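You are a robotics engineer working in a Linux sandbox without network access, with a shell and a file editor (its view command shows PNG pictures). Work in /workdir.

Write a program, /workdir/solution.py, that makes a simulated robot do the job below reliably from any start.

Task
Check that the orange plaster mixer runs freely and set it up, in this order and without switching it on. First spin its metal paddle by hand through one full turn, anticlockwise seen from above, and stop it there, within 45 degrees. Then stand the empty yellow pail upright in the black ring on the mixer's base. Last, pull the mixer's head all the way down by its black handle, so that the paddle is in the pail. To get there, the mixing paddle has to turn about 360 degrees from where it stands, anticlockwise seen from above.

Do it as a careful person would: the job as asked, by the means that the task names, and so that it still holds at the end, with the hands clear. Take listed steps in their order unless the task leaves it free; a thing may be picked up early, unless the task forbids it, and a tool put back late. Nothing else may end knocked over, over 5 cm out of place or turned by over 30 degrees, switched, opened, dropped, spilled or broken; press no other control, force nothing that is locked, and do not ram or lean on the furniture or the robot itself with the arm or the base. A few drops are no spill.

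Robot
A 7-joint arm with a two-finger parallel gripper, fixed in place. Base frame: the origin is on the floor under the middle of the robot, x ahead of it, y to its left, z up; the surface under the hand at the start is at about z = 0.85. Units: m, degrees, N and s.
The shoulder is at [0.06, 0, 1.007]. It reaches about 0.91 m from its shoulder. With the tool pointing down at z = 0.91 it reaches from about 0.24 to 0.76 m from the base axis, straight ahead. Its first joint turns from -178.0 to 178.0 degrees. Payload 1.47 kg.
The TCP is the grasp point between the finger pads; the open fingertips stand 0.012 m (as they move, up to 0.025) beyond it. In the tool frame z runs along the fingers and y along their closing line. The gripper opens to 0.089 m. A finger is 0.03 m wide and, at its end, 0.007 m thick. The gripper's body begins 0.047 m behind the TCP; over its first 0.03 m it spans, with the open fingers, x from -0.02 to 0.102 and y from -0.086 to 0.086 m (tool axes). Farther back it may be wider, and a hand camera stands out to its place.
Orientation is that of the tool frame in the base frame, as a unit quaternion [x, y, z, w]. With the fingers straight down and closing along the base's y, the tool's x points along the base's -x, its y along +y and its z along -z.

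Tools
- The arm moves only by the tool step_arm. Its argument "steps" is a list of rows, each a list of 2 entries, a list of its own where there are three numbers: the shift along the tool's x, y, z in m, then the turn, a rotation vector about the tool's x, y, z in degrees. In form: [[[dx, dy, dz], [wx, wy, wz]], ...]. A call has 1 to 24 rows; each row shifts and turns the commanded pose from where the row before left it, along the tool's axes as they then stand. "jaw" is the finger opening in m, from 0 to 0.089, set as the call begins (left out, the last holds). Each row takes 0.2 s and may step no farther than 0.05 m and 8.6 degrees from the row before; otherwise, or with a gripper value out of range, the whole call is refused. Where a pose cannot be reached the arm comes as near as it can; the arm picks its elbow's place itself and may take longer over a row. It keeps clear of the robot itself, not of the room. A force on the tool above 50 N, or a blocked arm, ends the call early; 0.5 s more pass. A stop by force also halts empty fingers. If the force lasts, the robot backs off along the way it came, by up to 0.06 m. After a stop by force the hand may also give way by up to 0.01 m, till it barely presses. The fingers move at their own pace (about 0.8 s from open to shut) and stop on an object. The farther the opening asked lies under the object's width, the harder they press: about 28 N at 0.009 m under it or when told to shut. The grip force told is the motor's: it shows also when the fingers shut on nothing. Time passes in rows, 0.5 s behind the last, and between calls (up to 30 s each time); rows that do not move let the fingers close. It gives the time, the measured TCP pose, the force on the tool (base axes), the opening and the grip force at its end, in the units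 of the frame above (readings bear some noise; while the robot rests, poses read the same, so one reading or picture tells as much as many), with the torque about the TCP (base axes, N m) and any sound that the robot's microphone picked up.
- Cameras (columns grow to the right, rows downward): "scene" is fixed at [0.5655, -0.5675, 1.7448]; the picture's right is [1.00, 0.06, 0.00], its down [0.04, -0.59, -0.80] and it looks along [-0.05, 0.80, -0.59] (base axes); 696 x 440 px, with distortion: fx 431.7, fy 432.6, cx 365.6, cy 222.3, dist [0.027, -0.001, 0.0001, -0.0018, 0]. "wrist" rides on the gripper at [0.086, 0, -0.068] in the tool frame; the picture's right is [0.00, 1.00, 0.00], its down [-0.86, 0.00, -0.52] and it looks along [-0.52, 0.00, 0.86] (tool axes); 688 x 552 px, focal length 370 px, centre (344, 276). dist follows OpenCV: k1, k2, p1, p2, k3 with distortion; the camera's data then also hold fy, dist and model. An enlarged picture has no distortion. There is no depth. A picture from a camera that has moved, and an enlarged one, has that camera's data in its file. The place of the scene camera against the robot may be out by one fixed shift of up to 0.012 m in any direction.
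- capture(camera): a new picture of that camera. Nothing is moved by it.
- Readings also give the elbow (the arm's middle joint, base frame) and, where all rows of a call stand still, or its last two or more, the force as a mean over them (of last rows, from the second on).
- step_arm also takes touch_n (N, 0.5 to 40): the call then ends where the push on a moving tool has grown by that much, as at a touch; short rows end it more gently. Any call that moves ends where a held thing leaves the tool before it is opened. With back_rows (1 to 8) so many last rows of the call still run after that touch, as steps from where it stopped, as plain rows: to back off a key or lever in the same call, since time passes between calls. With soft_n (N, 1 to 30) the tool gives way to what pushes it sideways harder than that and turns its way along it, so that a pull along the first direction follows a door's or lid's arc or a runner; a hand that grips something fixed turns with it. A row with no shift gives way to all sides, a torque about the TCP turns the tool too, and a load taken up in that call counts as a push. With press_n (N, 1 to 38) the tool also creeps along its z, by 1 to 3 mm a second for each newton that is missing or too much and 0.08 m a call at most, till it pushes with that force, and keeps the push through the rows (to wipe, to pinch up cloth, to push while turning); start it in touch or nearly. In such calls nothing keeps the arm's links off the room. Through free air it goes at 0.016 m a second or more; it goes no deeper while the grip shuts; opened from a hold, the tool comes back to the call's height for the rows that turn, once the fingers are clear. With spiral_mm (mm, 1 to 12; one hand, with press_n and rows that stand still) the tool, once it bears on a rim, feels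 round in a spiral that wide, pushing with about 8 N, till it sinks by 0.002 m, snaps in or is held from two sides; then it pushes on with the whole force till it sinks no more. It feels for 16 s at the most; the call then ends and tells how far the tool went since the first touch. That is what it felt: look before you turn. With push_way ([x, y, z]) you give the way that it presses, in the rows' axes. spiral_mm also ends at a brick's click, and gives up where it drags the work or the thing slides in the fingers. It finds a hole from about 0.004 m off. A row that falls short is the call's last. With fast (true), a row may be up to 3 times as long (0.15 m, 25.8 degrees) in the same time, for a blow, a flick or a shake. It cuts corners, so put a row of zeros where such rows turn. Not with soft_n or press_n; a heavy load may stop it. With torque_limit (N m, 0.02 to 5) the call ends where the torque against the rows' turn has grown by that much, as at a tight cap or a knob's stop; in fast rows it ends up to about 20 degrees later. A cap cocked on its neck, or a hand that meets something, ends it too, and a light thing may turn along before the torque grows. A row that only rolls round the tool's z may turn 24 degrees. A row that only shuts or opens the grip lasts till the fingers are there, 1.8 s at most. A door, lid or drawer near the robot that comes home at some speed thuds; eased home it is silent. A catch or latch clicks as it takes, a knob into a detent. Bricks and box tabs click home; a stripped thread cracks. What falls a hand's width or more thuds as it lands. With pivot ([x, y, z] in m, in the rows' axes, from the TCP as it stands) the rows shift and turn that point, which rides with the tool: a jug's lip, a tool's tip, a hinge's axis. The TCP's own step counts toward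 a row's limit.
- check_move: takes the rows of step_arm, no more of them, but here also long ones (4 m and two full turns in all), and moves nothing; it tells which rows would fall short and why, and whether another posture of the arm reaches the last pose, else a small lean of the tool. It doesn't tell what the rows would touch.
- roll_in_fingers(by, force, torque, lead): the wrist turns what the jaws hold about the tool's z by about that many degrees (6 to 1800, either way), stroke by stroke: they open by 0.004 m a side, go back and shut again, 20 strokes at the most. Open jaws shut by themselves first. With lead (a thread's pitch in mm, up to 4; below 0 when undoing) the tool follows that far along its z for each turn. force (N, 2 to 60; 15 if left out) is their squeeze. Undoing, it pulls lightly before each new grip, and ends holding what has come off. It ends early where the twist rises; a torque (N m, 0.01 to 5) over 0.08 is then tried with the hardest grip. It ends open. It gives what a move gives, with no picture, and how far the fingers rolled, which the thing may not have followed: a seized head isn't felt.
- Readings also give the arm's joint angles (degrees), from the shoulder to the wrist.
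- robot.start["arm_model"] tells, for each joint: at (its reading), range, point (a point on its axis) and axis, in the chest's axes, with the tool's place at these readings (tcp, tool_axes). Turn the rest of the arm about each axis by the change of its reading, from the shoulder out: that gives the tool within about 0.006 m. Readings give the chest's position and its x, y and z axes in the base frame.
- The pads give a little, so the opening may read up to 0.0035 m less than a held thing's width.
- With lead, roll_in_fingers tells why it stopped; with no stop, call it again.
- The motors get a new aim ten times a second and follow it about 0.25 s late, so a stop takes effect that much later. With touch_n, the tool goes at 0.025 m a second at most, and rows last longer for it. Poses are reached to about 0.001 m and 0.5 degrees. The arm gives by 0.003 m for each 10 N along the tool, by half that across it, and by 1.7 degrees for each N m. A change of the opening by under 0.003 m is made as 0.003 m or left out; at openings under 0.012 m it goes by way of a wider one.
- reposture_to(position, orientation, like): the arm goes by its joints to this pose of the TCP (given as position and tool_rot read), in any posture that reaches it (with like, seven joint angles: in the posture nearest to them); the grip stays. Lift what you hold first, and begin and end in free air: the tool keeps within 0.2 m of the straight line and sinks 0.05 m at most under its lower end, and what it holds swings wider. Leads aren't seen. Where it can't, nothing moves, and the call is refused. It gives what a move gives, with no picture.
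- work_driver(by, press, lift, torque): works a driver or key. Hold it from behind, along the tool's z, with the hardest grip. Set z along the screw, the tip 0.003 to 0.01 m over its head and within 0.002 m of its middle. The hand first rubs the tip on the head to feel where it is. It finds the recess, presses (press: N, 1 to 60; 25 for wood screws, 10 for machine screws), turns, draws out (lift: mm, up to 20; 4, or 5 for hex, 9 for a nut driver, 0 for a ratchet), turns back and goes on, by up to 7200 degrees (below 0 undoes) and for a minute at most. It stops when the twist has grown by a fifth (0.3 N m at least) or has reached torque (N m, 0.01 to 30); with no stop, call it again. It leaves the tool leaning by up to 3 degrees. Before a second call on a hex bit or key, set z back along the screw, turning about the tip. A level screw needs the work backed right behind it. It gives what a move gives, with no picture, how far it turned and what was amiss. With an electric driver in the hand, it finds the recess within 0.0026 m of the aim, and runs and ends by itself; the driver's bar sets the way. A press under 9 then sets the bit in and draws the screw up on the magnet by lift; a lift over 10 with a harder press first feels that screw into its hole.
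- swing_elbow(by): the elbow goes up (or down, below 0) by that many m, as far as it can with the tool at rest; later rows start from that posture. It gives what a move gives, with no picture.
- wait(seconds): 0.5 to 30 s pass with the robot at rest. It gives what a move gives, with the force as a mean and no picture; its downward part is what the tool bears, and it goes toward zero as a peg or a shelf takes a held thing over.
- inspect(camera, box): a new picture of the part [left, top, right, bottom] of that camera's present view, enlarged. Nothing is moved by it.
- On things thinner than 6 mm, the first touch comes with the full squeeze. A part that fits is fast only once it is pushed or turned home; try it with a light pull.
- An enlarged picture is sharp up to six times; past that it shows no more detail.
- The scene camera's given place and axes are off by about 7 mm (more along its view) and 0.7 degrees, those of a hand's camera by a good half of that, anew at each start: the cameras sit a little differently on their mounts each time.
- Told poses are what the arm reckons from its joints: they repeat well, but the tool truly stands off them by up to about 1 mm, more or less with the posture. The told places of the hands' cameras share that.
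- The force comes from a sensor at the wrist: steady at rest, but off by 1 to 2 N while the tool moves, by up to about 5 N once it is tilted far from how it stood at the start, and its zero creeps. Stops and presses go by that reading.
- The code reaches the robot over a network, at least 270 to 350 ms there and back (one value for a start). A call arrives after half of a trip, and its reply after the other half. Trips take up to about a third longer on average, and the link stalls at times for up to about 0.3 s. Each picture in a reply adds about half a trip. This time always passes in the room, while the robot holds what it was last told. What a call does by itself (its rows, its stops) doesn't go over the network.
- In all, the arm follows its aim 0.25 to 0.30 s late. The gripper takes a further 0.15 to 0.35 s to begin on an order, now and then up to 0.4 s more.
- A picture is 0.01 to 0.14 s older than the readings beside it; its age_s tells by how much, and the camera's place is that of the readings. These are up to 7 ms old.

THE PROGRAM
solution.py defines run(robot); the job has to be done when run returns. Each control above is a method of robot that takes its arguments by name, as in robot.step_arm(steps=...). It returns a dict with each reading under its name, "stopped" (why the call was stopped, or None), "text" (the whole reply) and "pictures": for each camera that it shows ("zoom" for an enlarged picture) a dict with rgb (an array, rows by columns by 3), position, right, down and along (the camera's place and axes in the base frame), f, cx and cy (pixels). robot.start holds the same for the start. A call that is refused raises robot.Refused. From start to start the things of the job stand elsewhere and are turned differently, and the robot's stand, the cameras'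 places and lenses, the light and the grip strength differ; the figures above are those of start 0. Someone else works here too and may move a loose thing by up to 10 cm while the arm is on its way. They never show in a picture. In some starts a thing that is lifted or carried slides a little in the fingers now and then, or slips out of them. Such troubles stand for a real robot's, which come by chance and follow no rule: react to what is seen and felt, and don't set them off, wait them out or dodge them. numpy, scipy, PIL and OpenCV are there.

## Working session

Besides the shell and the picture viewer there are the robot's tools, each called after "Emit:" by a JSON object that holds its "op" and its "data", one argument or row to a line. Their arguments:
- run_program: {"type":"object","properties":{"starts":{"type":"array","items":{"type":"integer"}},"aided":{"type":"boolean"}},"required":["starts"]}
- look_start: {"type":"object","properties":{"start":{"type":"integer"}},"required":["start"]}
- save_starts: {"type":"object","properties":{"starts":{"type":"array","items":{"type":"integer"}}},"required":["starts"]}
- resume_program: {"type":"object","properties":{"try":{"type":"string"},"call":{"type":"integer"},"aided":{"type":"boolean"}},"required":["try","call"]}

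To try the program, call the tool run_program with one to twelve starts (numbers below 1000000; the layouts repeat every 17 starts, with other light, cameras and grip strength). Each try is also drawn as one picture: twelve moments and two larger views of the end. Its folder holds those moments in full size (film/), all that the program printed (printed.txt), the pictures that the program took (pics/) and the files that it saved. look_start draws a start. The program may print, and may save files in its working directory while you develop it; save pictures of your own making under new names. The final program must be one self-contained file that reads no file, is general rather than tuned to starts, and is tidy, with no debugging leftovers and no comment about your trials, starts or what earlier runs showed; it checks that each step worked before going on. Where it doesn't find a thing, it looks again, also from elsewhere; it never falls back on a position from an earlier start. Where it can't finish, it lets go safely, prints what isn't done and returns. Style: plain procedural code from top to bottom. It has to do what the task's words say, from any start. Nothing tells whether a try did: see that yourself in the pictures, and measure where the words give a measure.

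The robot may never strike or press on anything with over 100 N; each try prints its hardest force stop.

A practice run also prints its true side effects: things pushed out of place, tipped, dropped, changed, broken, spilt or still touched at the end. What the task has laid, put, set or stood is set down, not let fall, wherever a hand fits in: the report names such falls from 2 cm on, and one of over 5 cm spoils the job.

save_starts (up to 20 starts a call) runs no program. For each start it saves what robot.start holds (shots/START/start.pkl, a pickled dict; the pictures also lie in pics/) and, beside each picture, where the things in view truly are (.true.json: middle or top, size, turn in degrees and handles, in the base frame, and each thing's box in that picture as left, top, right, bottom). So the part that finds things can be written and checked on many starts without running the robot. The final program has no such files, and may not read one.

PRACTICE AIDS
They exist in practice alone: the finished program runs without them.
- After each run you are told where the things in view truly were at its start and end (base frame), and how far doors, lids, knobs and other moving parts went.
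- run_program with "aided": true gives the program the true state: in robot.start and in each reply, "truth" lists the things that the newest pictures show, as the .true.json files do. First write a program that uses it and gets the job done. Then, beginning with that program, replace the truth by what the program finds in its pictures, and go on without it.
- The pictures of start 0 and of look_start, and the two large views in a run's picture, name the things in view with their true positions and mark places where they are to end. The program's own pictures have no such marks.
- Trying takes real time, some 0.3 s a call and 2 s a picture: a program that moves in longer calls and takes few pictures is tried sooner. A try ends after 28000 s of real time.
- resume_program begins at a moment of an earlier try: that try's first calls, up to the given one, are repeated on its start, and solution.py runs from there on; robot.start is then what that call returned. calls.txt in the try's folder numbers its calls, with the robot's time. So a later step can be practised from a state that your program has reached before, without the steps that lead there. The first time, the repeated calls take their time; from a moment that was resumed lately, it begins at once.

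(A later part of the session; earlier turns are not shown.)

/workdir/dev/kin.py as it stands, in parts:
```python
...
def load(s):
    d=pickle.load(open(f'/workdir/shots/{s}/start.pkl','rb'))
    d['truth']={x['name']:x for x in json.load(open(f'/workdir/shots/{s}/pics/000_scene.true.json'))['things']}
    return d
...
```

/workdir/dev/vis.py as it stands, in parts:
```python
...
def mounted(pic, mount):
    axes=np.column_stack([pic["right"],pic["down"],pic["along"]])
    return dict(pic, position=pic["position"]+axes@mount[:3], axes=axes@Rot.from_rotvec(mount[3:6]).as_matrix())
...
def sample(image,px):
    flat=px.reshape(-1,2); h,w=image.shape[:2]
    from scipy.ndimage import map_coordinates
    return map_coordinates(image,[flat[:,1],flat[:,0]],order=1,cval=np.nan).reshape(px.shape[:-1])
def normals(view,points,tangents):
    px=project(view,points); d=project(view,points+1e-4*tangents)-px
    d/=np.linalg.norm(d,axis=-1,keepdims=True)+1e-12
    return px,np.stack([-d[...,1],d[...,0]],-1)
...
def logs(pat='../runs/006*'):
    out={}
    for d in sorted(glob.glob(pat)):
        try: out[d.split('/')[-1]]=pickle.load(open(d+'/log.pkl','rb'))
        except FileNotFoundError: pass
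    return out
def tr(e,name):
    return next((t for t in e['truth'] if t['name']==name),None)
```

```bash
cd /workdir; cat dev/pail.py; echo ------; cat dev/pail2.py; echo ------; cat dev/pad0.py; echo -----; cat dev/kin.py; echo ----; cat dev/mont.py; nproc
```

```text
from cal import *
from PIL import Image
def channels(pic):
    rgb=cv2.GaussianBlur(pic['rgb'].astype(np.float32),(0,0),0.9)
    r,g,b=np.moveaxis(rgb,-1,0)
    return 2*g-r-b, np.log(cv2.GaussianBlur(r+g,(0,0),1.0)+10)*100
def find(image,px,normal,reach,least,kernel):
    half=len(kernel)//2
    steps=np.arange(-2*reach-half-1,2*reach+half+2)/2
    profile=sample(image,px[:,None]+steps[:,None]*normal[:,None])
    resp=np.lib.stride_tricks.sliding_window_view(np.nan_to_num(profile),len(kernel),axis=1)@kernel
    best=resp[:,1:-1].argmax(1)+1; i=np.arange(len(px))
    a,b,c=resp[i,best-1],resp[i,best],resp[i,best+1]
    shift=steps[best+half]+0.25*np.clip((c-a)/np.maximum(2*b-a-c,1e-6),-1,1)
    return px+shift[:,None]*normal,(b>least)&(b>=a)&(b>=c)&np.isfinite(profile).all(1)
RISE=np.array([-1,0,0,0,0,0,1.]); DIP=np.r_[.5,np.zeros(7),-1,np.zeros(7),.5]
def outline(x,eye,dims):
    Rt,Rf,Rb,zf,zb=dims
    Q=Rot.from_rotvec([x[3],x[4],0]).as_matrix(); loc=(eye-x[:3])@Q
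    side=E@loc-Rt-loc[2]*(Rt-Rb)/(0.15-zb)>0
    sil=np.where(side[:,None],Rb*E-(0.15-zb)*UP,Rt*E)
    fl=Rf*E-(0.15-zf)*UP
    through=fl+(loc-fl)*((0.15-zf)/(loc[2]+0.15-zf))
    seen=np.linalg.norm(through[:,:2],axis=1)<Rt-0.006
    return x[:3]+np.vstack([sil,fl])@Q.T,np.vstack([-TAN,TAN])@Q.T,seen
def fitp(v,x0,sig,dims,draw=None):
    Y,Lg=channels(v); x0=np.r_[x0,dims]; x=x0.copy(); N=len(E)
    for reach in (12,6,3,3):
        P,T,seen=outline(x,v['position'],x[5:]); px,n=normals(v,P,T)
        q1,ok1=find(Y,px[:N],n[:N],reach,15,RISE); q2,ok2=find(Lg,px[N:],n[N:],reach,6,DIP)
        q=np.vstack([q1,q2]); ok=np.r_[ok1,ok2&seen]
        def res(x):
            P,_,_=outline(x,v['position'],x[5:])
            return np.r_[((project(v,P)-q)*n).sum(1)[ok]/3,(x-x0)/sig*0.3]
        s=least_squares(res,x,loss='cauchy',f_scale=reach/10,x_scale=sig.clip(0,0.02)); x=s.x
    im=v['rgb'].copy()
    for p in project(v,outline(x,v['position'],x[5:])[0]): cv2.circle(im,(int(round(p[0])),int(round(p[1]))),1,(0,0,255),-1)
    for p in q[ok]: cv2.circle(im,(int(round(p[0])),int(round(p[1]))),1,(255,0,0),-1)
    return x,np.median(np.abs(s.fun[:-10]))*3,ok1.sum(),(ok2&seen).sum(),im
def mounts():
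    out={}
    for k,L in logs().items():
        c=np.array(tr(L[0],'mixer base')['top'])
        out[k]=fit([e['pic'] for e in L if e['label'] in('start','home','left','place0','low')],c,[0.0755,0.0895,0.0115],False,False,0.003)[0]
    return out
if __name__=='__main__':
    Ms=mounts(); pickle.dump(Ms,open('mounts.pkl','wb')); ims=[]
    for k,L in logs().items():
        for e in L:
            t=tr(e,'mixing pail')
            if e['label'] in('above','home2','placed','handle','down') and t and t['tilt']==0:
                v=mounted(e['pic'],Ms[k][3:9]); c=np.array(t['centre'])+0.075*UP
                x,m,a,b,im=fitp(v,np.r_[c,0,0],np.r_[0.003,0.003,1e-4,1e-3,1e-3,.01,.01,.01,1e-5,1e-5],[0.083,0.068,0.071,0.004,0.003])
                print(k,e['label'],(x[:3]-c)*1e3,x[5:8]*1e3,round(m,2),a,b); ims.append(im)
    Image.fromarray(np.vstack([np.hstack(ims[i:i+3]) for i in (0,3)])).save('../pics/a.png')
------
from pail import *
Ms=pickle.load(open('mounts.pkl','rb')); ims=[]
for k,L in logs().items():
    if k[-2:]=='11': continue
    ring=Ms[k][:3]; true=np.array(tr(L[0],'mixer base')['top'])
    for e in L:
        t=tr(e,'mixing pail')
        if e['label'] in('hover','held','released','placed') and t:
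            v=mounted(e['pic'],Ms[k][3:9]); c=np.array(t['centre'])
            x,m,a,b,im=fitp(v,np.r_[c+0.075*UP,0,0],np.r_[0.02,0.02,0.02,.1,.1,[1e-6]*5],[0.0823,0.0661,0.0707,0.004,0.003])
            ax=Rot.from_rotvec([x[3],x[4],0]).apply(UP); foot=x[:3]-0.15*ax
            print(k[4:],e['label'],((x[:3]-0.075*ax-c)*1e3).round(1),'tilt %.1f/%d'%(np.degrees(np.hypot(x[3],x[4])),t['tilt']),round(m,2),a,b,((foot-ring)*1e3).round(1) if np.linalg.norm(foot-ring)<0.05 else '')
            if e['label']=='held': ims.append(im)
Image.fromarray(np.hstack([ims[3],ims[8],ims[13]])).save('../pics/a.png')
------
from pail import *
Ms=pickle.load(open('mounts.pkl','rb')); L=logs(); tiles=[]
for k,lab,i in [('006_start15','paddle',0),('006_start15','paddle',1),('006_start15','paddle',2),('006_start15','paddle',3)]:
    e=[e for e in L[k] if e['label']==lab][i]; v=mounted(e['pic'],Ms[k][3:9]); c=Ms[k][:3]*[1,1,0]
    yaw=tr(L[k][0],'mixer base')['yaw']+90; a=np.radians(yaw+180+90+tr(e,'mixing paddle')['now'])
    d=np.array([np.cos(a),np.sin(a),0]); rr,zz=np.meshgrid(np.arange(-.06,.06,.00025),np.arange(1.23,1.10,-.00025))
    px=project(v,c+rr[...,None]*d+zz[...,None]*UP).astype(np.float32)
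    im=cv2.remap(v['rgb'],px[...,0],px[...,1],cv2.INTER_CUBIC)
    for z in np.arange(1.11,1.23,0.01):
        y=int(round((1.23-z)/.00025)); cv2.line(im,(0,y),(25,y),(0,255,0),1); cv2.putText(im,'%.2f'%z,(0,y-2),0,0.4,(0,255,0))
    for r in np.arange(-.05,.051,0.01):
        x=int(round((r+.06)/.00025)); cv2.line(im,(x,490),(x,520),(0,255,0),1)
    tiles.append(im)
Image.fromarray(np.hstack(tiles)).save('../pics/a.png')
-----
import numpy as np, pickle, json
from scipy.spatial.transform import Rotation as Rot
from lib import *
def load(s):
    d=pickle.load(open(f'/workdir/shots/{s}/start.pkl','rb'))
    d['truth']={x['name']:x for x in json.load(open(f'/workdir/shots/{s}/pics/000_scene.true.json'))['things']}
    return d
def fk(m,q,chest=np.array([0,0,1.007])):
    R=np.eye(3); t=chest.copy(); pts=[]; ax=[]
    for a,p,d in zip(m['axis'],m['point'],np.radians(np.array(q)-m['at'])):
        a=np.array(a);p=np.array(p)
        pts.append(R@p+t); ax.append(R@a)
        Q=Rot.from_rotvec(a/np.linalg.norm(a)*d).as_matrix()
        t=t+R@(p-Q@p); R=R@Q
    return R@np.array(m['tcp'])+t, R@np.array(m['tool_axes']).T, np.array(pts), np.array(ax)
def ik(m,p,R,q0,it=100):
    q=np.array(q0,float); rg=np.array(m['range'])
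    for _ in range(it):
        P,Q,pts,ax=fk(m,q)
        e=np.r_[p-P,0.3*Rot.from_matrix(R@Q.T).as_rotvec()]
        if np.linalg.norm(e)<1e-4: break
        J=np.vstack([np.cross(ax,P-pts).T,0.3*ax.T])
        dq=np.degrees(J.T@np.linalg.solve(J@J.T+1e-4*np.eye(6),e))
        q=np.clip(q+dq*min(1,15/np.abs(dq).max()),rg[:,0],rg[:,1])
    return q,np.linalg.norm(e)
if __name__=='__main__':
    np.set_printoptions(precision=4,suppress=True,linewidth=150)
    m=load(0)['arm_model']
    for x in fk(m,np.zeros(7)): print(x)
    for s in range(17):
        d=load(s); p,R=pose(d); c=d['pictures']['wrist']
        print(s,R.T@(c['position']-p),R.T@c['along'],R.T@c['right'],c['f'],c['cx'],c['cy'],c['rgb'].shape, 'dist' in c)
    for yaw in [0,-30,30]:
      for pitch in [90,45,0,-30]:
        for roll in [0,180]:
            q,e=ik(m,np.array([0.65,0.05,1.15]),tool(yaw,pitch,roll),[0,0,0,60,0,0,0 if roll==0 else -170])
            print(yaw,pitch,roll,q.round(0),round(e,4),fk(m,q)[2][[3,5]].round(2).tolist())
----
import sys, glob
from PIL import Image, ImageDraw
def mont(fs,out,cols=3,scale=1.0):
    ims=[Image.open(f).convert('RGB') for f in fs]
    w=int(max(i.size[0] for i in ims)*scale); h=int(max(i.size[1] for i in ims)*scale)
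    o=Image.new('RGB',(w*cols,h*((len(ims)+cols-1)//cols)))
    for k,(i,f) in enumerate(zip(ims,fs)):
        i=i.resize((int(i.size[0]*scale),int(i.size[1]*scale)),Image.LANCZOS)
        ImageDraw.Draw(i).text((4,4),'/'.join(f.split('/')[-3::2]),fill=(255,0,255))
        o.paste(i,(k%cols*w,k//cols*h))
    o.save(out)
if __name__=='__main__':
    mont(sys.argv[4:],sys.argv[1],int(sys.argv[2]),float(sys.argv[3]))
2
```

View /workdir/start0/pics/000_scene.png

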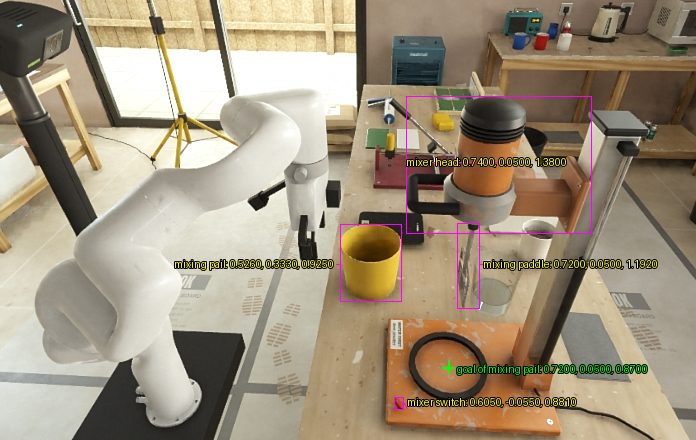

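```bash
cd /workdir; ls shots; python3 dev/mont.py pics/a.png 4 0.65 $(for i in $(seq 0 16); do echo shots/$i/pics/000_scene.png; done); python3 dev/mont.py pics/b.png 5 0.5 $(for i in $(seq 0 16); do echo shots/$i/pics/000_wrist.png; done); cd dev; python3 -c "
from kin import *
for s in range(17):
    d=load(s); t=d['truth']; c=d['pictures']['scene']
    print(s,d['position'],t.get('mixer base',{}).get('top'),t.get('mixer base',{}).get('yaw'),t.get('mixing pail',{}).get('centre'),np.round(c['position'],2),np.round(c['along'],2),c['rgb'].shape, round(c['f']))
print(d['truth'].keys())
"
```

```text
0
1
10
11
12
13
14
15
16
2
3
4
5
6
7
8
9
0 [0.4294, 0.0617, 1.2291] [0.72, 0.05, 0.87] -90.0 [0.526, 0.333, 0.925] [ 0.57 -0.57  1.74] [-0.05  0.8  -0.59] (440, 696, 3) 432
1 [0.4285, 0.0634, 1.2293] [0.67, 0.05, 0.87] -90.0 [0.599, 0.326, 0.925] [-0.05  1.03  1.98] [ 0.41 -0.71 -0.57] (440, 696, 3) 606
2 [0.3087, 0.0972, 1.2295] [0.438, 0.438, 0.87] -45.0 [0.116, 0.445, 0.925] [0.87 0.23 1.87] [-0.66  0.05 -0.75] (440, 696, 3) 433
3 [0.327, -0.0111, 1.2295] [0.403, 0.474, 0.87] -45.0 [0.084, 0.466, 0.925] [-0.47  0.61  1.7 ] [ 0.76 -0.34 -0.55] (440, 696, 3) 369
4 [0.3273, -0.0078, 1.2294] [0.403, 0.474, 0.87] -45.0 [0.098, 0.538, 0.925] [ 0.66 -0.16  1.8 ] [-0.48  0.6  -0.63] (440, 696, 3) 462
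5 [0.4296, 0.0583, 1.2293] [0.72, 0.05, 0.87] -90.0 [0.651, 0.322, 0.925] [0.95 0.77 1.83] [-0.4  -0.68 -0.61] (440, 696, 3) 463
6 [0.4217, 0.0948, 1.2293] [0.67, 0.1, 0.87] -90.0 [0.587, 0.4, 0.925] [1.59 0.58 1.84] [-0.84 -0.26 -0.46] (440, 696, 3) 606
7 [0.4281, 0.0684, 1.2292] [0.62, 0.05, 0.87] -90.0 [0.454, 0.304, 0.925] [ 0.76 -0.86  1.88] [-0.28  0.78 -0.56] (440, 696, 3) 578
8 [0.4197, 0.1022, 1.2295] [0.62, 0.1, 0.87] -90.0 [0.55, 0.401, 0.925] [-0.04  0.79  1.75] [ 0.51 -0.68 -0.53] (440, 696, 3) 442
9 [0.4229, 0.0909, 1.2293] [0.72, 0.1, 0.87] -90.0 [0.577, 0.415, 0.925] [ 0.63 -0.49  1.75] [-0.14  0.78 -0.61] (440, 696, 3) 416
10 [0.3256, 0.0239, 1.2292] [0.67, 0.0, 0.87] -90.0 [0.526, 0.267, 0.925] [0.66 0.76 1.9 ] [-0.2  -0.7  -0.68] (440, 696, 3) 465
11 [0.326, 0.0239, 1.2296] [0.62, 0.0, 0.87] -90.0 [0.502, 0.25, 0.925] [0.69 0.83 1.79] [-0.26 -0.78 -0.57] (440, 696, 3) 456
12 [0.4207, 0.0977, 1.2295] [0.67, 0.1, 0.87] -90.0 [0.587, 0.423, 0.925] [1.18 0.7  1.73] [-0.71 -0.5  -0.49] (440, 696, 3) 472
13 [0.429, 0.0586, 1.2291] [0.67, 0.05, 0.87] -90.0 [0.433, 0.261, 0.925] [-0.06  0.72  1.76] [ 0.5  -0.67 -0.55] (440, 696, 3) 422
14 [0.4267, 0.0725, 1.2291] [0.62, 0.05, 0.87] -90.0 [0.453, 0.336, 0.925] [0.13 0.71 1.93] [ 0.26 -0.63 -0.73] (440, 696, 3) 425
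15 [0.3272, -0.0107, 1.2295] [0.474, 0.544, 0.87] -45.0 [0.127, 0.647, 0.925] [-0.21  0.65  1.98] [ 0.47 -0.29 -0.83] (440, 696, 3) 387
16 [0.4281, 0.0659, 1.2292] [0.67, 0.05, 0.87] -90.0 [0.453, 0.322, 0.925] [0.73 0.75 1.95] [-0.29 -0.64 -0.71] (440, 696, 3) 500
dict_keys(['mixing paddle', 'mixing pail', 'mixer base', 'mixer head', 'mixer switch'])
```

View /workdir/pics/a.png

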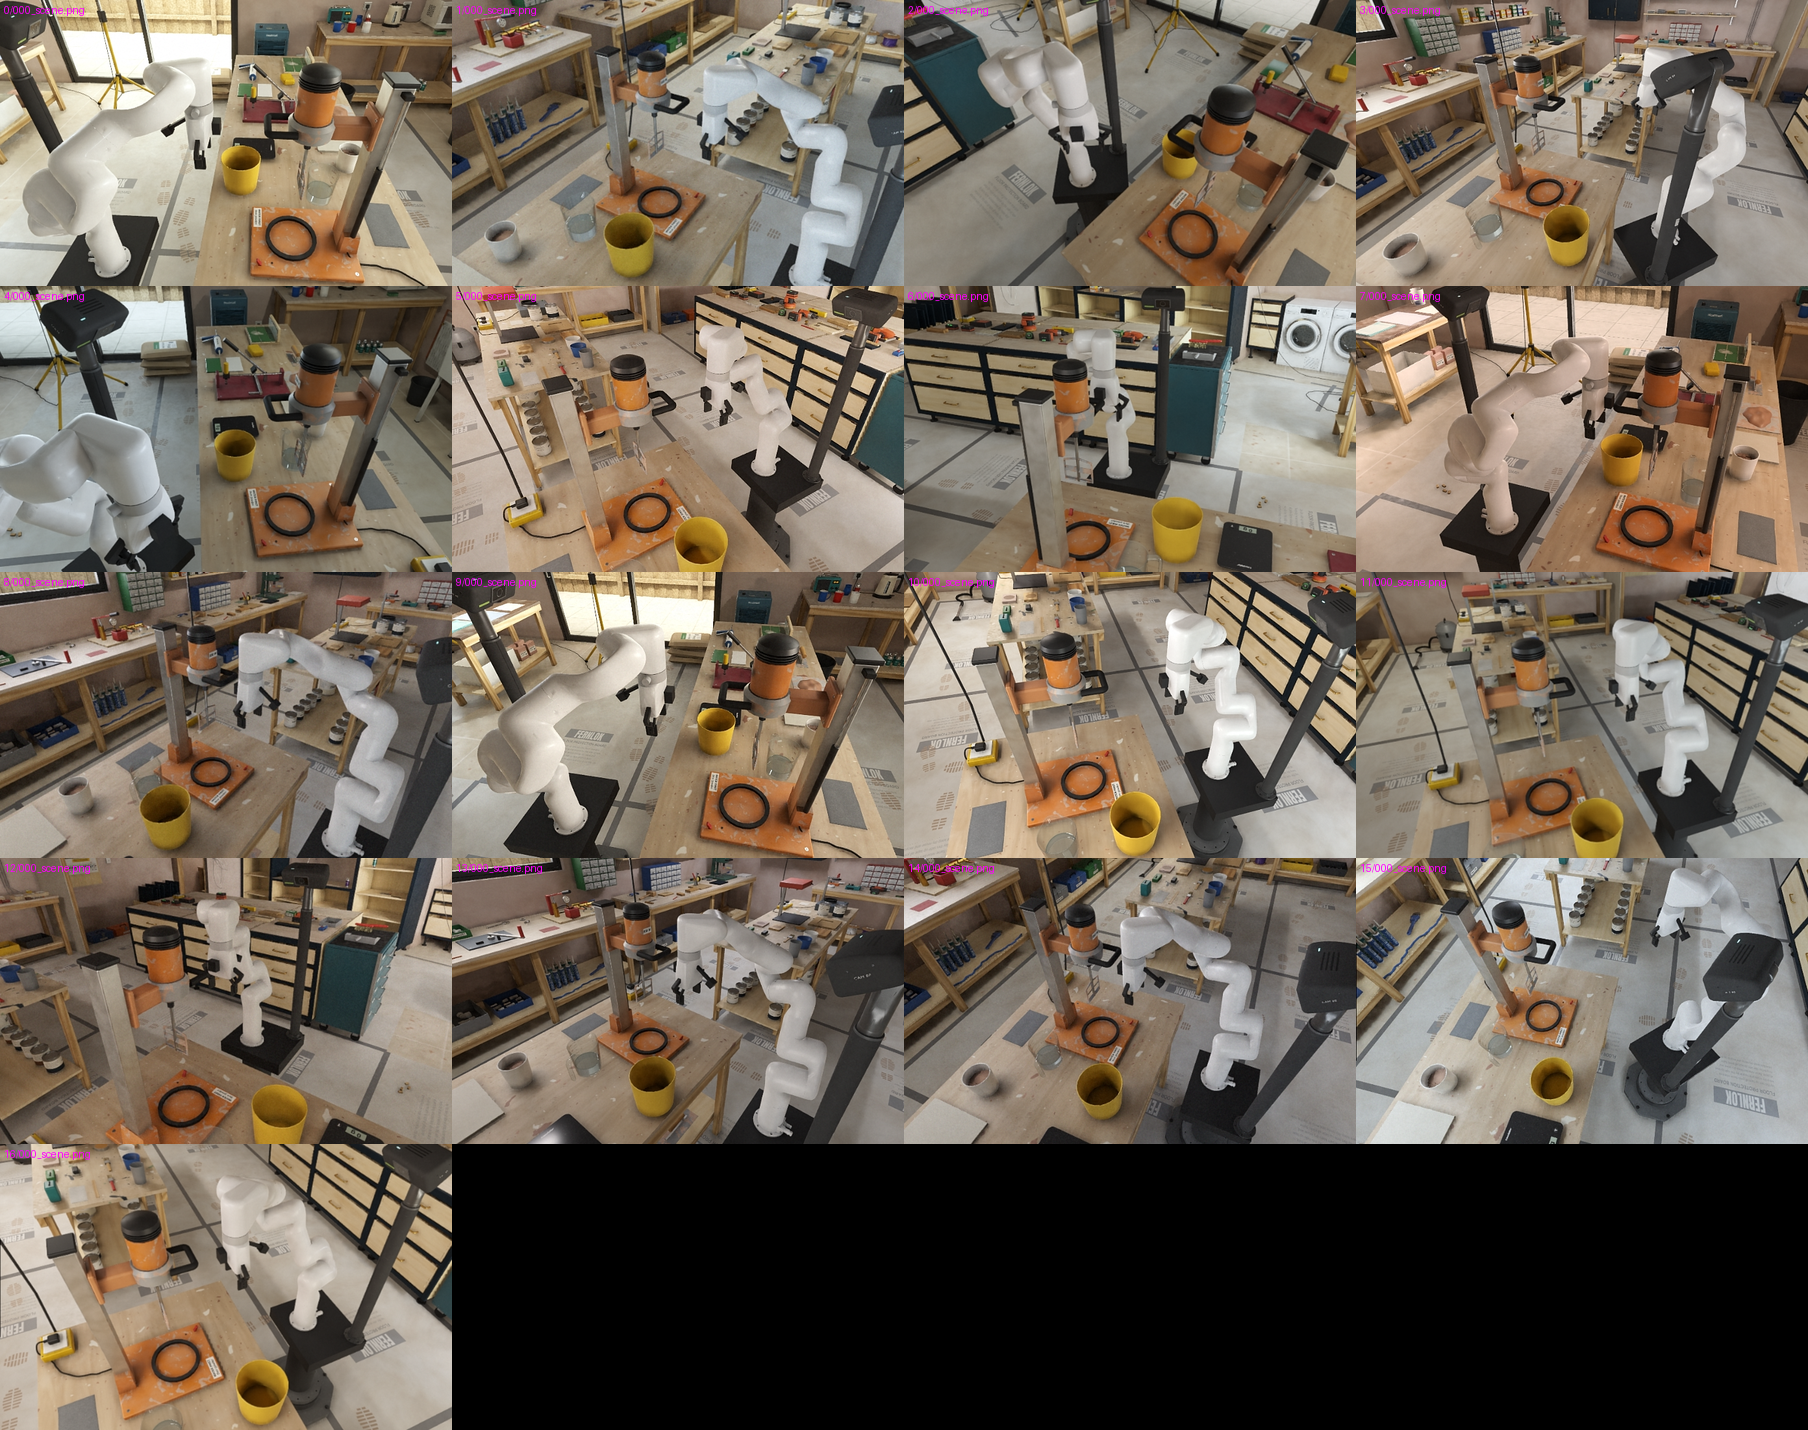

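View /workdir/pics/b.png

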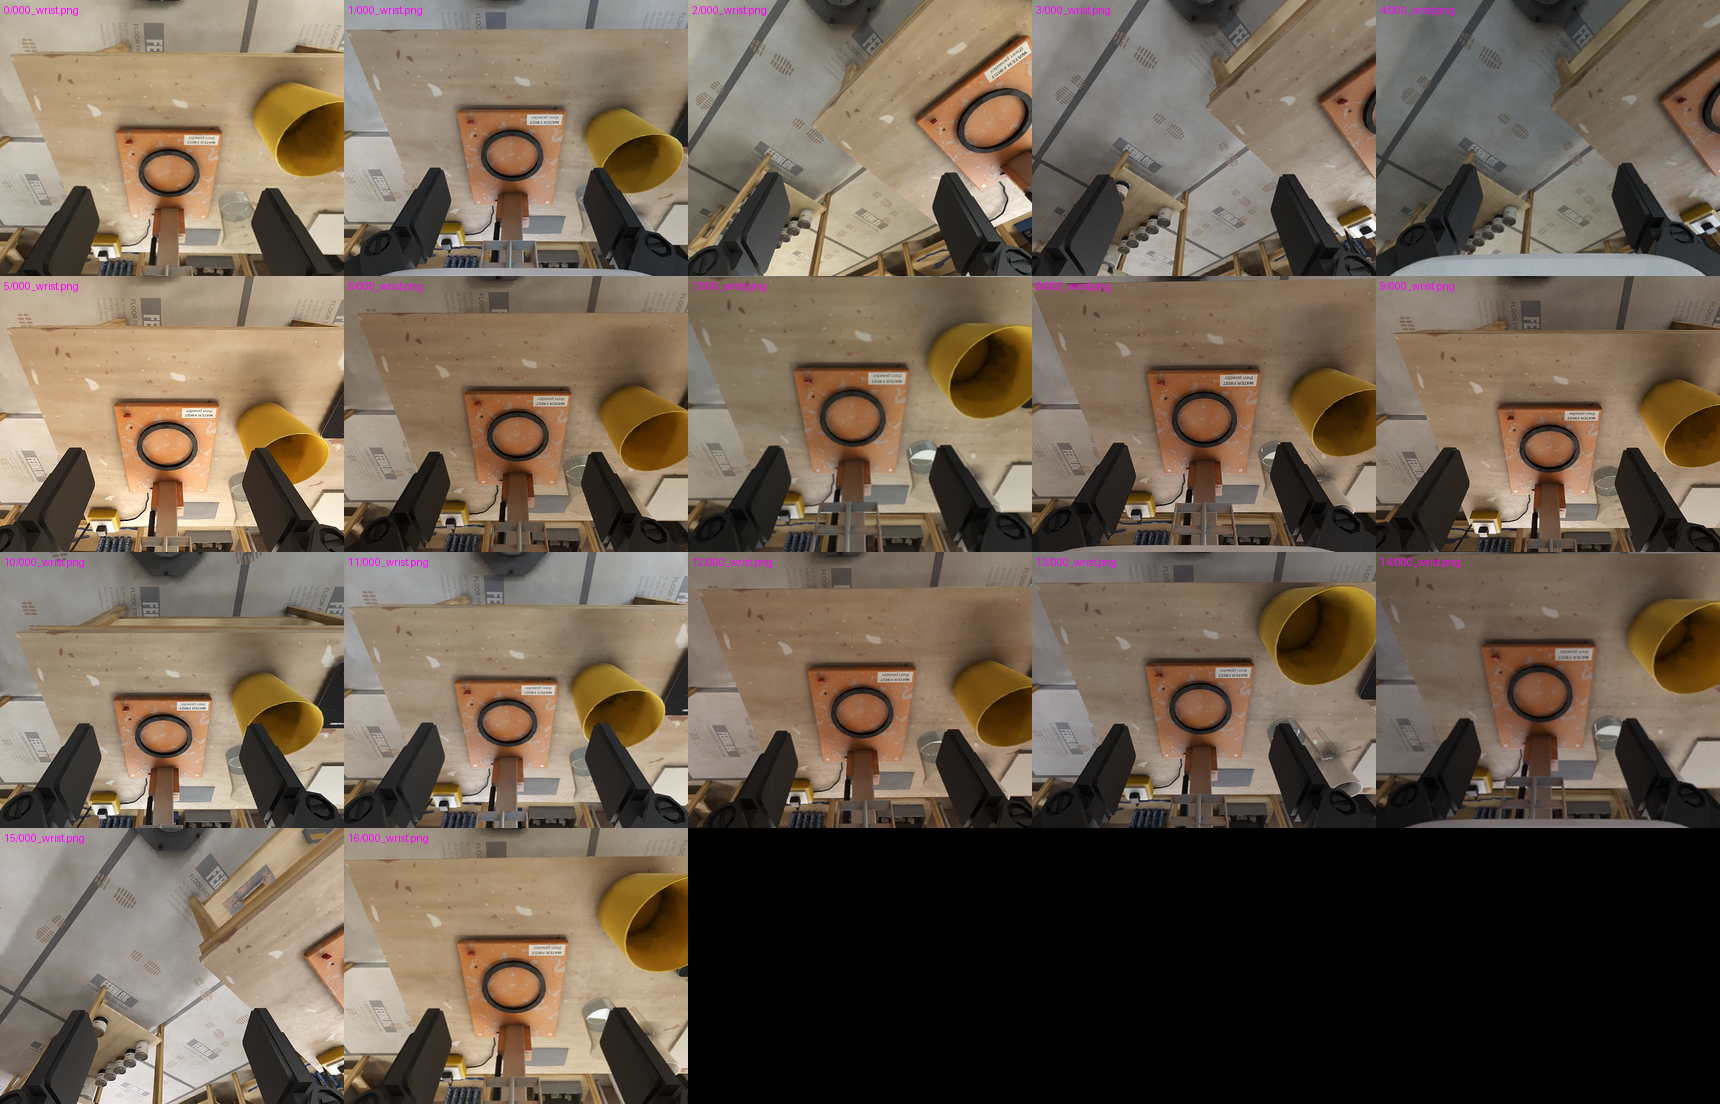

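Emit:
{"op": "save_starts", "data": {
  "starts": [100,101,102,103,104,105,106,107,108,109,110,111,112,113,114,115,116,117,118,119]
}}

```text
shots/100: start.pkl, pics/000_scene.true.json, pics/000_wrist.true.json
shots/101: start.pkl, pics/000_scene.true.json, pics/000_wrist.true.json
shots/102: start.pkl, pics/000_scene.true.json, pics/000_wrist.true.json
shots/103: start.pkl, pics/000_scene.true.json, pics/000_wrist.true.json
shots/104: start.pkl, pics/000_scene.true.json, pics/000_wrist.true.json
shots/105: start.pkl, pics/000_scene.true.json, pics/000_wrist.true.json
shots/106: start.pkl, pics/000_scene.true.json, pics/000_wrist.true.json
shots/107: start.pkl, pics/000_scene.true.json, pics/000_wrist.true.json
shots/108: start.pkl, pics/000_scene.true.json, pics/000_wrist.true.json
shots/109: start.pkl, pics/000_scene.true.json, pics/000_wrist.true.json
shots/110: start.pkl, pics/000_scene.true.json, pics/000_wrist.true.json
shots/111: start.pkl, pics/000_scene.true.json, pics/000_wrist.true.json
shots/112: start.pkl, pics/000_scene.true.json, pics/000_wrist.true.json
shots/113: start.pkl, pics/000_scene.true.json, pics/000_wrist.true.json
shots/114: start.pkl, pics/000_scene.true.json, pics/000_wrist.true.json
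shots/115: start.pkl, pics/000_scene.true.json, pics/000_wrist.true.json
shots/116: start.pkl, pics/000_scene.true.json, pics/000_wrist.true.json
shots/117: start.pkl, pics/000_scene.true.json, pics/000_wrist.true.json
shots/118: start.pkl, pics/000_scene.true.json, pics/000_wrist.true.json
shots/119: start.pkl, pics/000_scene.true.json, pics/000_wrist.true.json
```

Emit:
{"op": "save_starts", "data": {
  "starts": [120,121,122,123,124,125,126,127,128,129,130,131,132,133,134,135,136,137,138,139]
}}

```text
shots/120: start.pkl, pics/000_scene.true.json, pics/000_wrist.true.json
shots/121: start.pkl, pics/000_scene.true.json, pics/000_wrist.true.json
shots/122: start.pkl, pics/000_scene.true.json, pics/000_wrist.true.json
shots/123: start.pkl, pics/000_scene.true.json, pics/000_wrist.true.json
shots/124: start.pkl, pics/000_scene.true.json, pics/000_wrist.true.json
shots/125: start.pkl, pics/000_scene.true.json, pics/000_wrist.true.json
shots/126: start.pkl, pics/000_scene.true.json, pics/000_wrist.true.json
shots/127: start.pkl, pics/000_scene.true.json, pics/000_wrist.true.json
shots/128: start.pkl, pics/000_scene.true.json, pics/000_wrist.true.json
shots/129: start.pkl, pics/000_scene.true.json, pics/000_wrist.true.json
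shots/130: start.pkl, pics/000_scene.true.json, pics/000_wrist.true.json
shots/131: start.pkl, pics/000_scene.true.json, pics/000_wrist.true.json
shots/132: start.pkl, pics/000_scene.true.json, pics/000_wrist.true.json
shots/133: start.pkl, pics/000_scene.true.json, pics/000_wrist.true.json
shots/134: start.pkl, pics/000_scene.true.json, pics/000_wrist.true.json
shots/135: start.pkl, pics/000_scene.true.json, pics/000_wrist.true.json
shots/136: start.pkl, pics/000_scene.true.json, pics/000_wrist.true.json
shots/137: start.pkl, pics/000_scene.true.json, pics/000_wrist.true.json
shots/138: start.pkl, pics/000_scene.true.json, pics/000_wrist.true.json
shots/139: start.pkl, pics/000_scene.true.json, pics/000_wrist.true.json
```

```bash
cd /workdir/dev; python3 -c "
from vis import *
from PIL import Image
L=logs(); rows=[]
for k in ['006_start0','006_start11','006_start2']:
    ims=[e['pic']['rgb'][0:400,130:560] for e in L[k] if e['label']=='paddle'][:4]
    print(k,[tr(e,'mixing paddle')['now'] for e in L[k] if e['label']=='paddle'])
    rows.append(np.hstack(ims))
Image.fromarray(np.vstack(rows)).save('../pics/a.png')
"
```

```text
006_start0 [0.0, 68.5, 164.7, 246.8, 343.5, 361.6]
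006_start11 [0.0, 67.7, 164.4, 247.6, 344.0, 361.7]
006_start2 [0.0, 67.6, 163.6, 245.9, 342.5, 360.2]
```

View /workdir/pics/a.png

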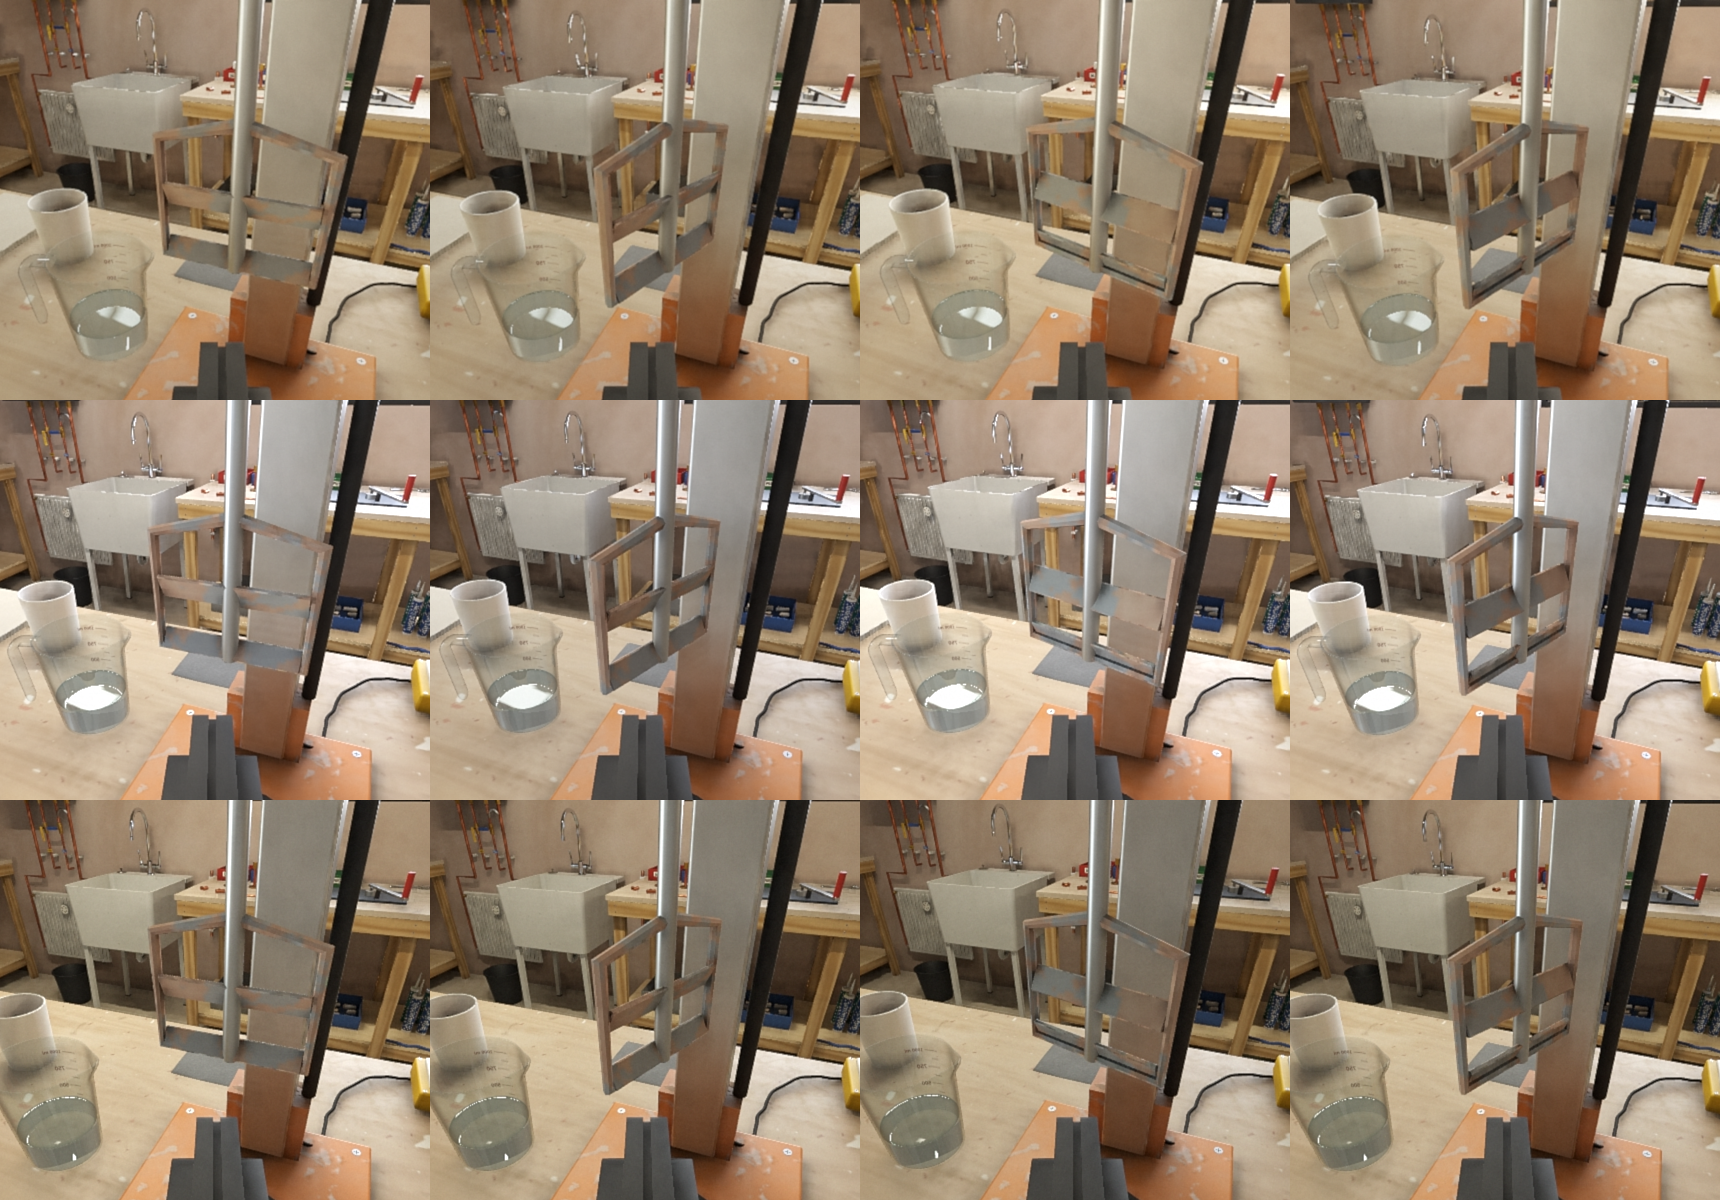

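```bash
cd /workdir/dev; cat > pad1.py <<'EOF'
from vis import *
from PIL import Image
np.set_printoptions(precision=2,suppress=True,linewidth=170)
Ms=pickle.load(open('mounts.pkl','rb')); L=logs()
def grain(view):
    rgb=cv2.GaussianBlur(view['rgb'].astype(np.float32),(0,0),0.8)
    g=cv2.Sobel(rgb,cv2.CV_32F,1,0)/8+1j*cv2.Sobel(rgb,cv2.CV_32F,0,1)/8
    return (g*g).sum(2)/((abs(g)**2).sum(2)+40)
def edges(b):
    segs=[]
    for s in(-1,1):
        for r,n in((0.048,0.004),(0.048,-0.004),(0.044,0.004),(0.044,-0.004)): segs.append([(s*r,n,1.12),(s*r,n,1.188)])
        for dz in(-0.0025,0.0025): segs.append([(s*0.047,0,1.1895+dz),(s*0.008,0,1.198+dz)])
        for n,z in b: segs.append([(s*0.043,n,z),(s*0.008,n,z)])
    return np.array(segs)
def scores(G,v,c,segs,angles,offs=((0,0),)):
    t=np.linspace(0,1,14)[:,None,None]
    P=segs[:,0]+t*(segs[:,1]-segs[:,0]); D=np.broadcast_to(segs[:,1]-segs[:,0],P.shape)
    R=Rot.from_euler('z',np.array(angles)[:,None],degrees=True).as_matrix()
    px,n=normals(v,c+np.einsum('aij,tsj->atsi',R,P),np.einsum('aij,tsj->atsi',R,D))
    w=(n[...,0]-1j*n[...,1])**2
    return np.array([np.nan_to_num(sample(G.real,px+o)*w.real-sample(G.imag,px+o)*w.imag).mean(1) for o in offs])
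data=[]
for k in L:
    for e in L[k]:
        if e['label'] in('paddle',):
            v=mounted(e['pic'],Ms[k][3:9]); yaw=tr(L[k][0],'mixer base')['yaw']+90
            data.append((k,v,grain(v),Ms[k][:3]*[1,1,0],yaw+270+tr(e,'mixing paddle')['now']))
if __name__=='__main__':
    # map of where lengthwise edges lie in the paddle's cross-section
    ns=np.arange(-.012,.0121,.0005); zs=np.arange(1.175,1.11,-.0005)
    segs=np.array([[(s*0.041,n,z),(s*0.01,n,z)] for z in zs for n in ns for s in(-1,1)])
    m=sum(scores(G,v,c,segs,[a])[0,0].reshape(len(zs),len(ns),2).mean(2) for k,v,G,c,a in data)/len(data)
    ns2=np.arange(-.012,.0121,.0005); rs=np.arange(-.058,.0581,.0005)
    segs=np.array([[(r,n,1.12),(r,n,1.188)] for r in rs for n in ns2])
    m2=sum(scores(G,v,c,segs,[a])[0,0].reshape(len(rs),len(ns2)) for k,v,G,c,a in data)/len(data)
    from scipy.ndimage import maximum_filter
    for i,j in zip(*np.nonzero((m==maximum_filter(m,5))&(m>0.3))): print('blade',round(ns[j],4),round(zs[i],4),m[i,j].round(2))
    for i,j in zip(*np.nonzero((m2==maximum_filter(m2,5))&(m2>0.3))): print('bar',round(rs[i],4),round(ns2[j],4),m2[i,j].round(2))
    f=lambda m,s:cv2.resize((m.clip(0,1)*255).astype(np.uint8),None,fx=s,fy=s,interpolation=cv2.INTER_NEAREST)
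    a,b=f(m,7),f(m2,4); o=np.zeros((max(len(a),len(b)),a.shape[1]+b.shape[1]+10),np.uint8); o[:len(a),:a.shape[1]]=a; o[:len(b),-b.shape[1]:]=b
    Image.fromarray(o).save('../pics/a.png')
EOF
python3 pad1.py
```

```text
blade -0.0025 1.167 0.44
blade 0.003 1.152 0.48
blade 0.002 1.132 0.62
blade 0.0045 1.1305 0.59
blade 0.007 1.129 0.63
blade 0.0085 1.128 0.61
blade -0.007 1.1225 0.55
blade -0.0025 1.119 0.69
blade 0.0 1.1165 0.68
bar -0.0545 0.012 0.34
bar -0.051 0.009 0.36
bar -0.0485 0.001 0.72
bar -0.047 -0.0025 0.64
bar -0.0455 0.0035 0.46
bar -0.042 -0.008 0.41
bar -0.038 -0.012 0.32
bar -0.007 0.009 0.44
bar -0.005 0.0005 0.55
bar -0.005 0.009 0.43
bar -0.0035 0.0035 0.52
bar -0.001 -0.006 0.53
bar -0.001 0.004 0.49
bar 0.0015 -0.0115 0.38
bar 0.0015 -0.0045 0.47
bar 0.0055 -0.0005 0.43
bar 0.0075 0.011 0.33
bar 0.01 0.0015 0.32
bar 0.042 0.0005 0.36
bar 0.0435 0.012 0.31
bar 0.045 0.01 0.32
bar 0.047 0.003 0.62
bar 0.0475 0.007 0.48
bar 0.048 -0.012 0.34
bar 0.048 -0.001 0.71
bar 0.0525 0.0015 0.37
bar 0.0545 0.003 0.37
bar 0.0545 0.007 0.32
```

View /workdir/pics/a.png

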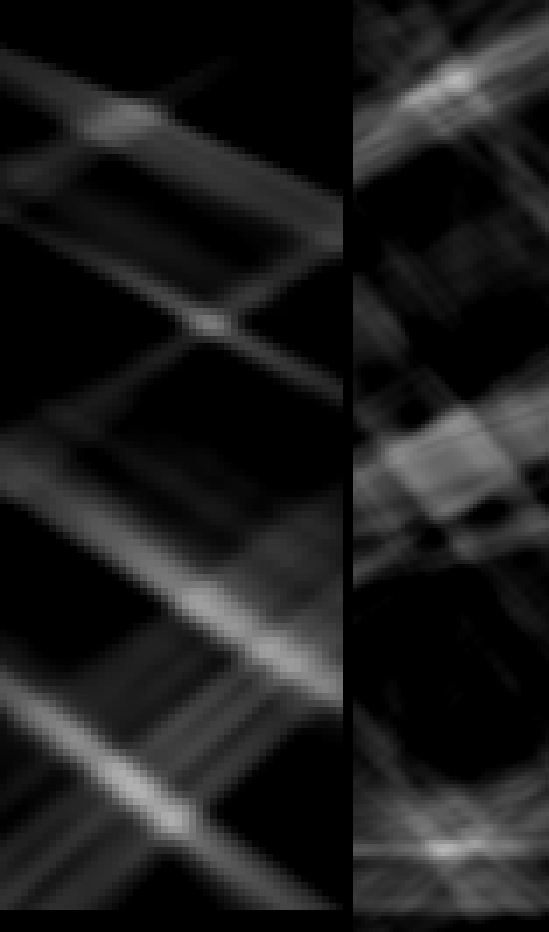

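```bash
cd /workdir/dev; cat > pad2.py <<'EOF'
from pad1 import *
import time
segs=[]
for s in(-1,1):
    for r,n in((0.048,0.0025),(0.048,-0.0025)): segs.append([(s*r,n,1.12),(s*r,n,1.188)])
    for dz in(-0.002,0.002): segs.append([(s*0.047,0,1.1895+dz),(s*0.008,0,1.198+dz)])
    for n,z in [(-.003,1.167),(.003,1.152),(.003,1.1315),(-.003,1.119),(0,1.1165)]: segs.append([(s*0.043,n,z),(s*0.008,n,z)])
segs=np.array(segs)
offs=[(x,y) for x in(-4,-2,0,2,4) for y in(-4,-2,0,2,4)]
A_=np.arange(0,360,2.)
for k,v,G,c,a in data:
    t=time.time()
    S=scores(G,v,c,segs,A_,offs).mean(2); s=S.max(0); i=s.argmax()
    d=(A_-A_[i]+90)%180-90; far=abs(d)>20
    print(k[4:],round(a%360),'err %.1f'%((A_[i]-a+180)%360-180),'best %.2f flip %.2f other %.2f'%(s[i],s[(i+90)%180],s[far].max()),offs[S[:,i].argmax()],round(time.time()-t,2))
EOF
python3 pad2.py
```

```text
start0 270 err 0.0 best 0.56 flip 0.29 other 0.55 (0, -2) 0.11
start0 338 err 1.5 best 0.52 flip 0.26 other 0.36 (0, 0) 0.1
start0 75 err 121.3 best 0.51 flip 0.50 other 0.51 (-4, -4) 0.12
start0 157 err -0.8 best 0.53 flip 0.37 other 0.38 (4, -4) 0.1
start0 254 err -57.5 best 0.53 flip 0.49 other 0.49 (-4, -4) 0.11
start0 272 err 0.4 best 0.59 flip 0.29 other 0.49 (0, -2) 0.1
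start11 270 err 0.0 best 0.61 flip 0.32 other 0.48 (0, 0) 0.1
start11 338 err 0.3 best 0.60 flip 0.27 other 0.33 (0, 0) 0.1
start11 74 err -0.4 best 0.56 flip 0.41 other 0.48 (0, -2) 0.1
start11 158 err 0.4 best 0.58 flip 0.41 other 0.34 (0, 0) 0.1
start11 254 err 0.0 best 0.60 flip 0.30 other 0.48 (0, 0) 0.1
start11 272 err 0.3 best 0.62 flip 0.31 other 0.48 (2, 0) 0.1
start15 315 err -1.0 best 0.59 flip 0.26 other 0.47 (2, 0) 0.11
start15 22 err 1.7 best 0.49 flip 0.28 other 0.35 (2, 0) 0.11
start15 118 err 1.5 best 0.55 flip 0.39 other 0.40 (0, -2) 0.1
start15 202 err 0.0 best 0.48 flip 0.38 other 0.36 (4, 0) 0.11
start15 299 err -0.7 best 0.53 flip 0.27 other 0.43 (2, 0) 0.1
start15 317 err -1.4 best 0.63 flip 0.29 other 0.45 (2, 0) 0.1
start2 315 err -1.0 best 0.60 flip 0.29 other 0.47 (-2, 0) 0.1
start2 23 err 1.4 best 0.50 flip 0.25 other 0.30 (0, 0) 0.1
start2 119 err -0.6 best 0.54 flip 0.42 other 0.45 (0, 0) 0.09
start2 201 err 1.1 best 0.50 flip 0.39 other 0.25 (0, 2) 0.09
start2 298 err -1.5 best 0.57 flip 0.29 other 0.45 (-2, 0) 0.1
start2 315 err -1.2 best 0.58 flip 0.30 other 0.50 (-2, 0) 0.1
start8 270 err 0.0 best 0.54 flip 0.26 other 0.44 (-2, -2) 0.11
start8 338 err 1.6 best 0.53 flip 0.27 other 0.26 (0, -2) 0.09
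start8 75 err 1.2 best 0.49 flip 0.36 other 0.45 (-4, -2) 0.1
start8 158 err 0.5 best 0.55 flip 0.38 other 0.23 (-2, -2) 0.12
start8 256 err 0.5 best 0.49 flip 0.24 other 0.45 (0, 0) 0.1
start8 272 err -0.2 best 0.53 flip 0.30 other 0.37 (-2, 0) 0.1
```

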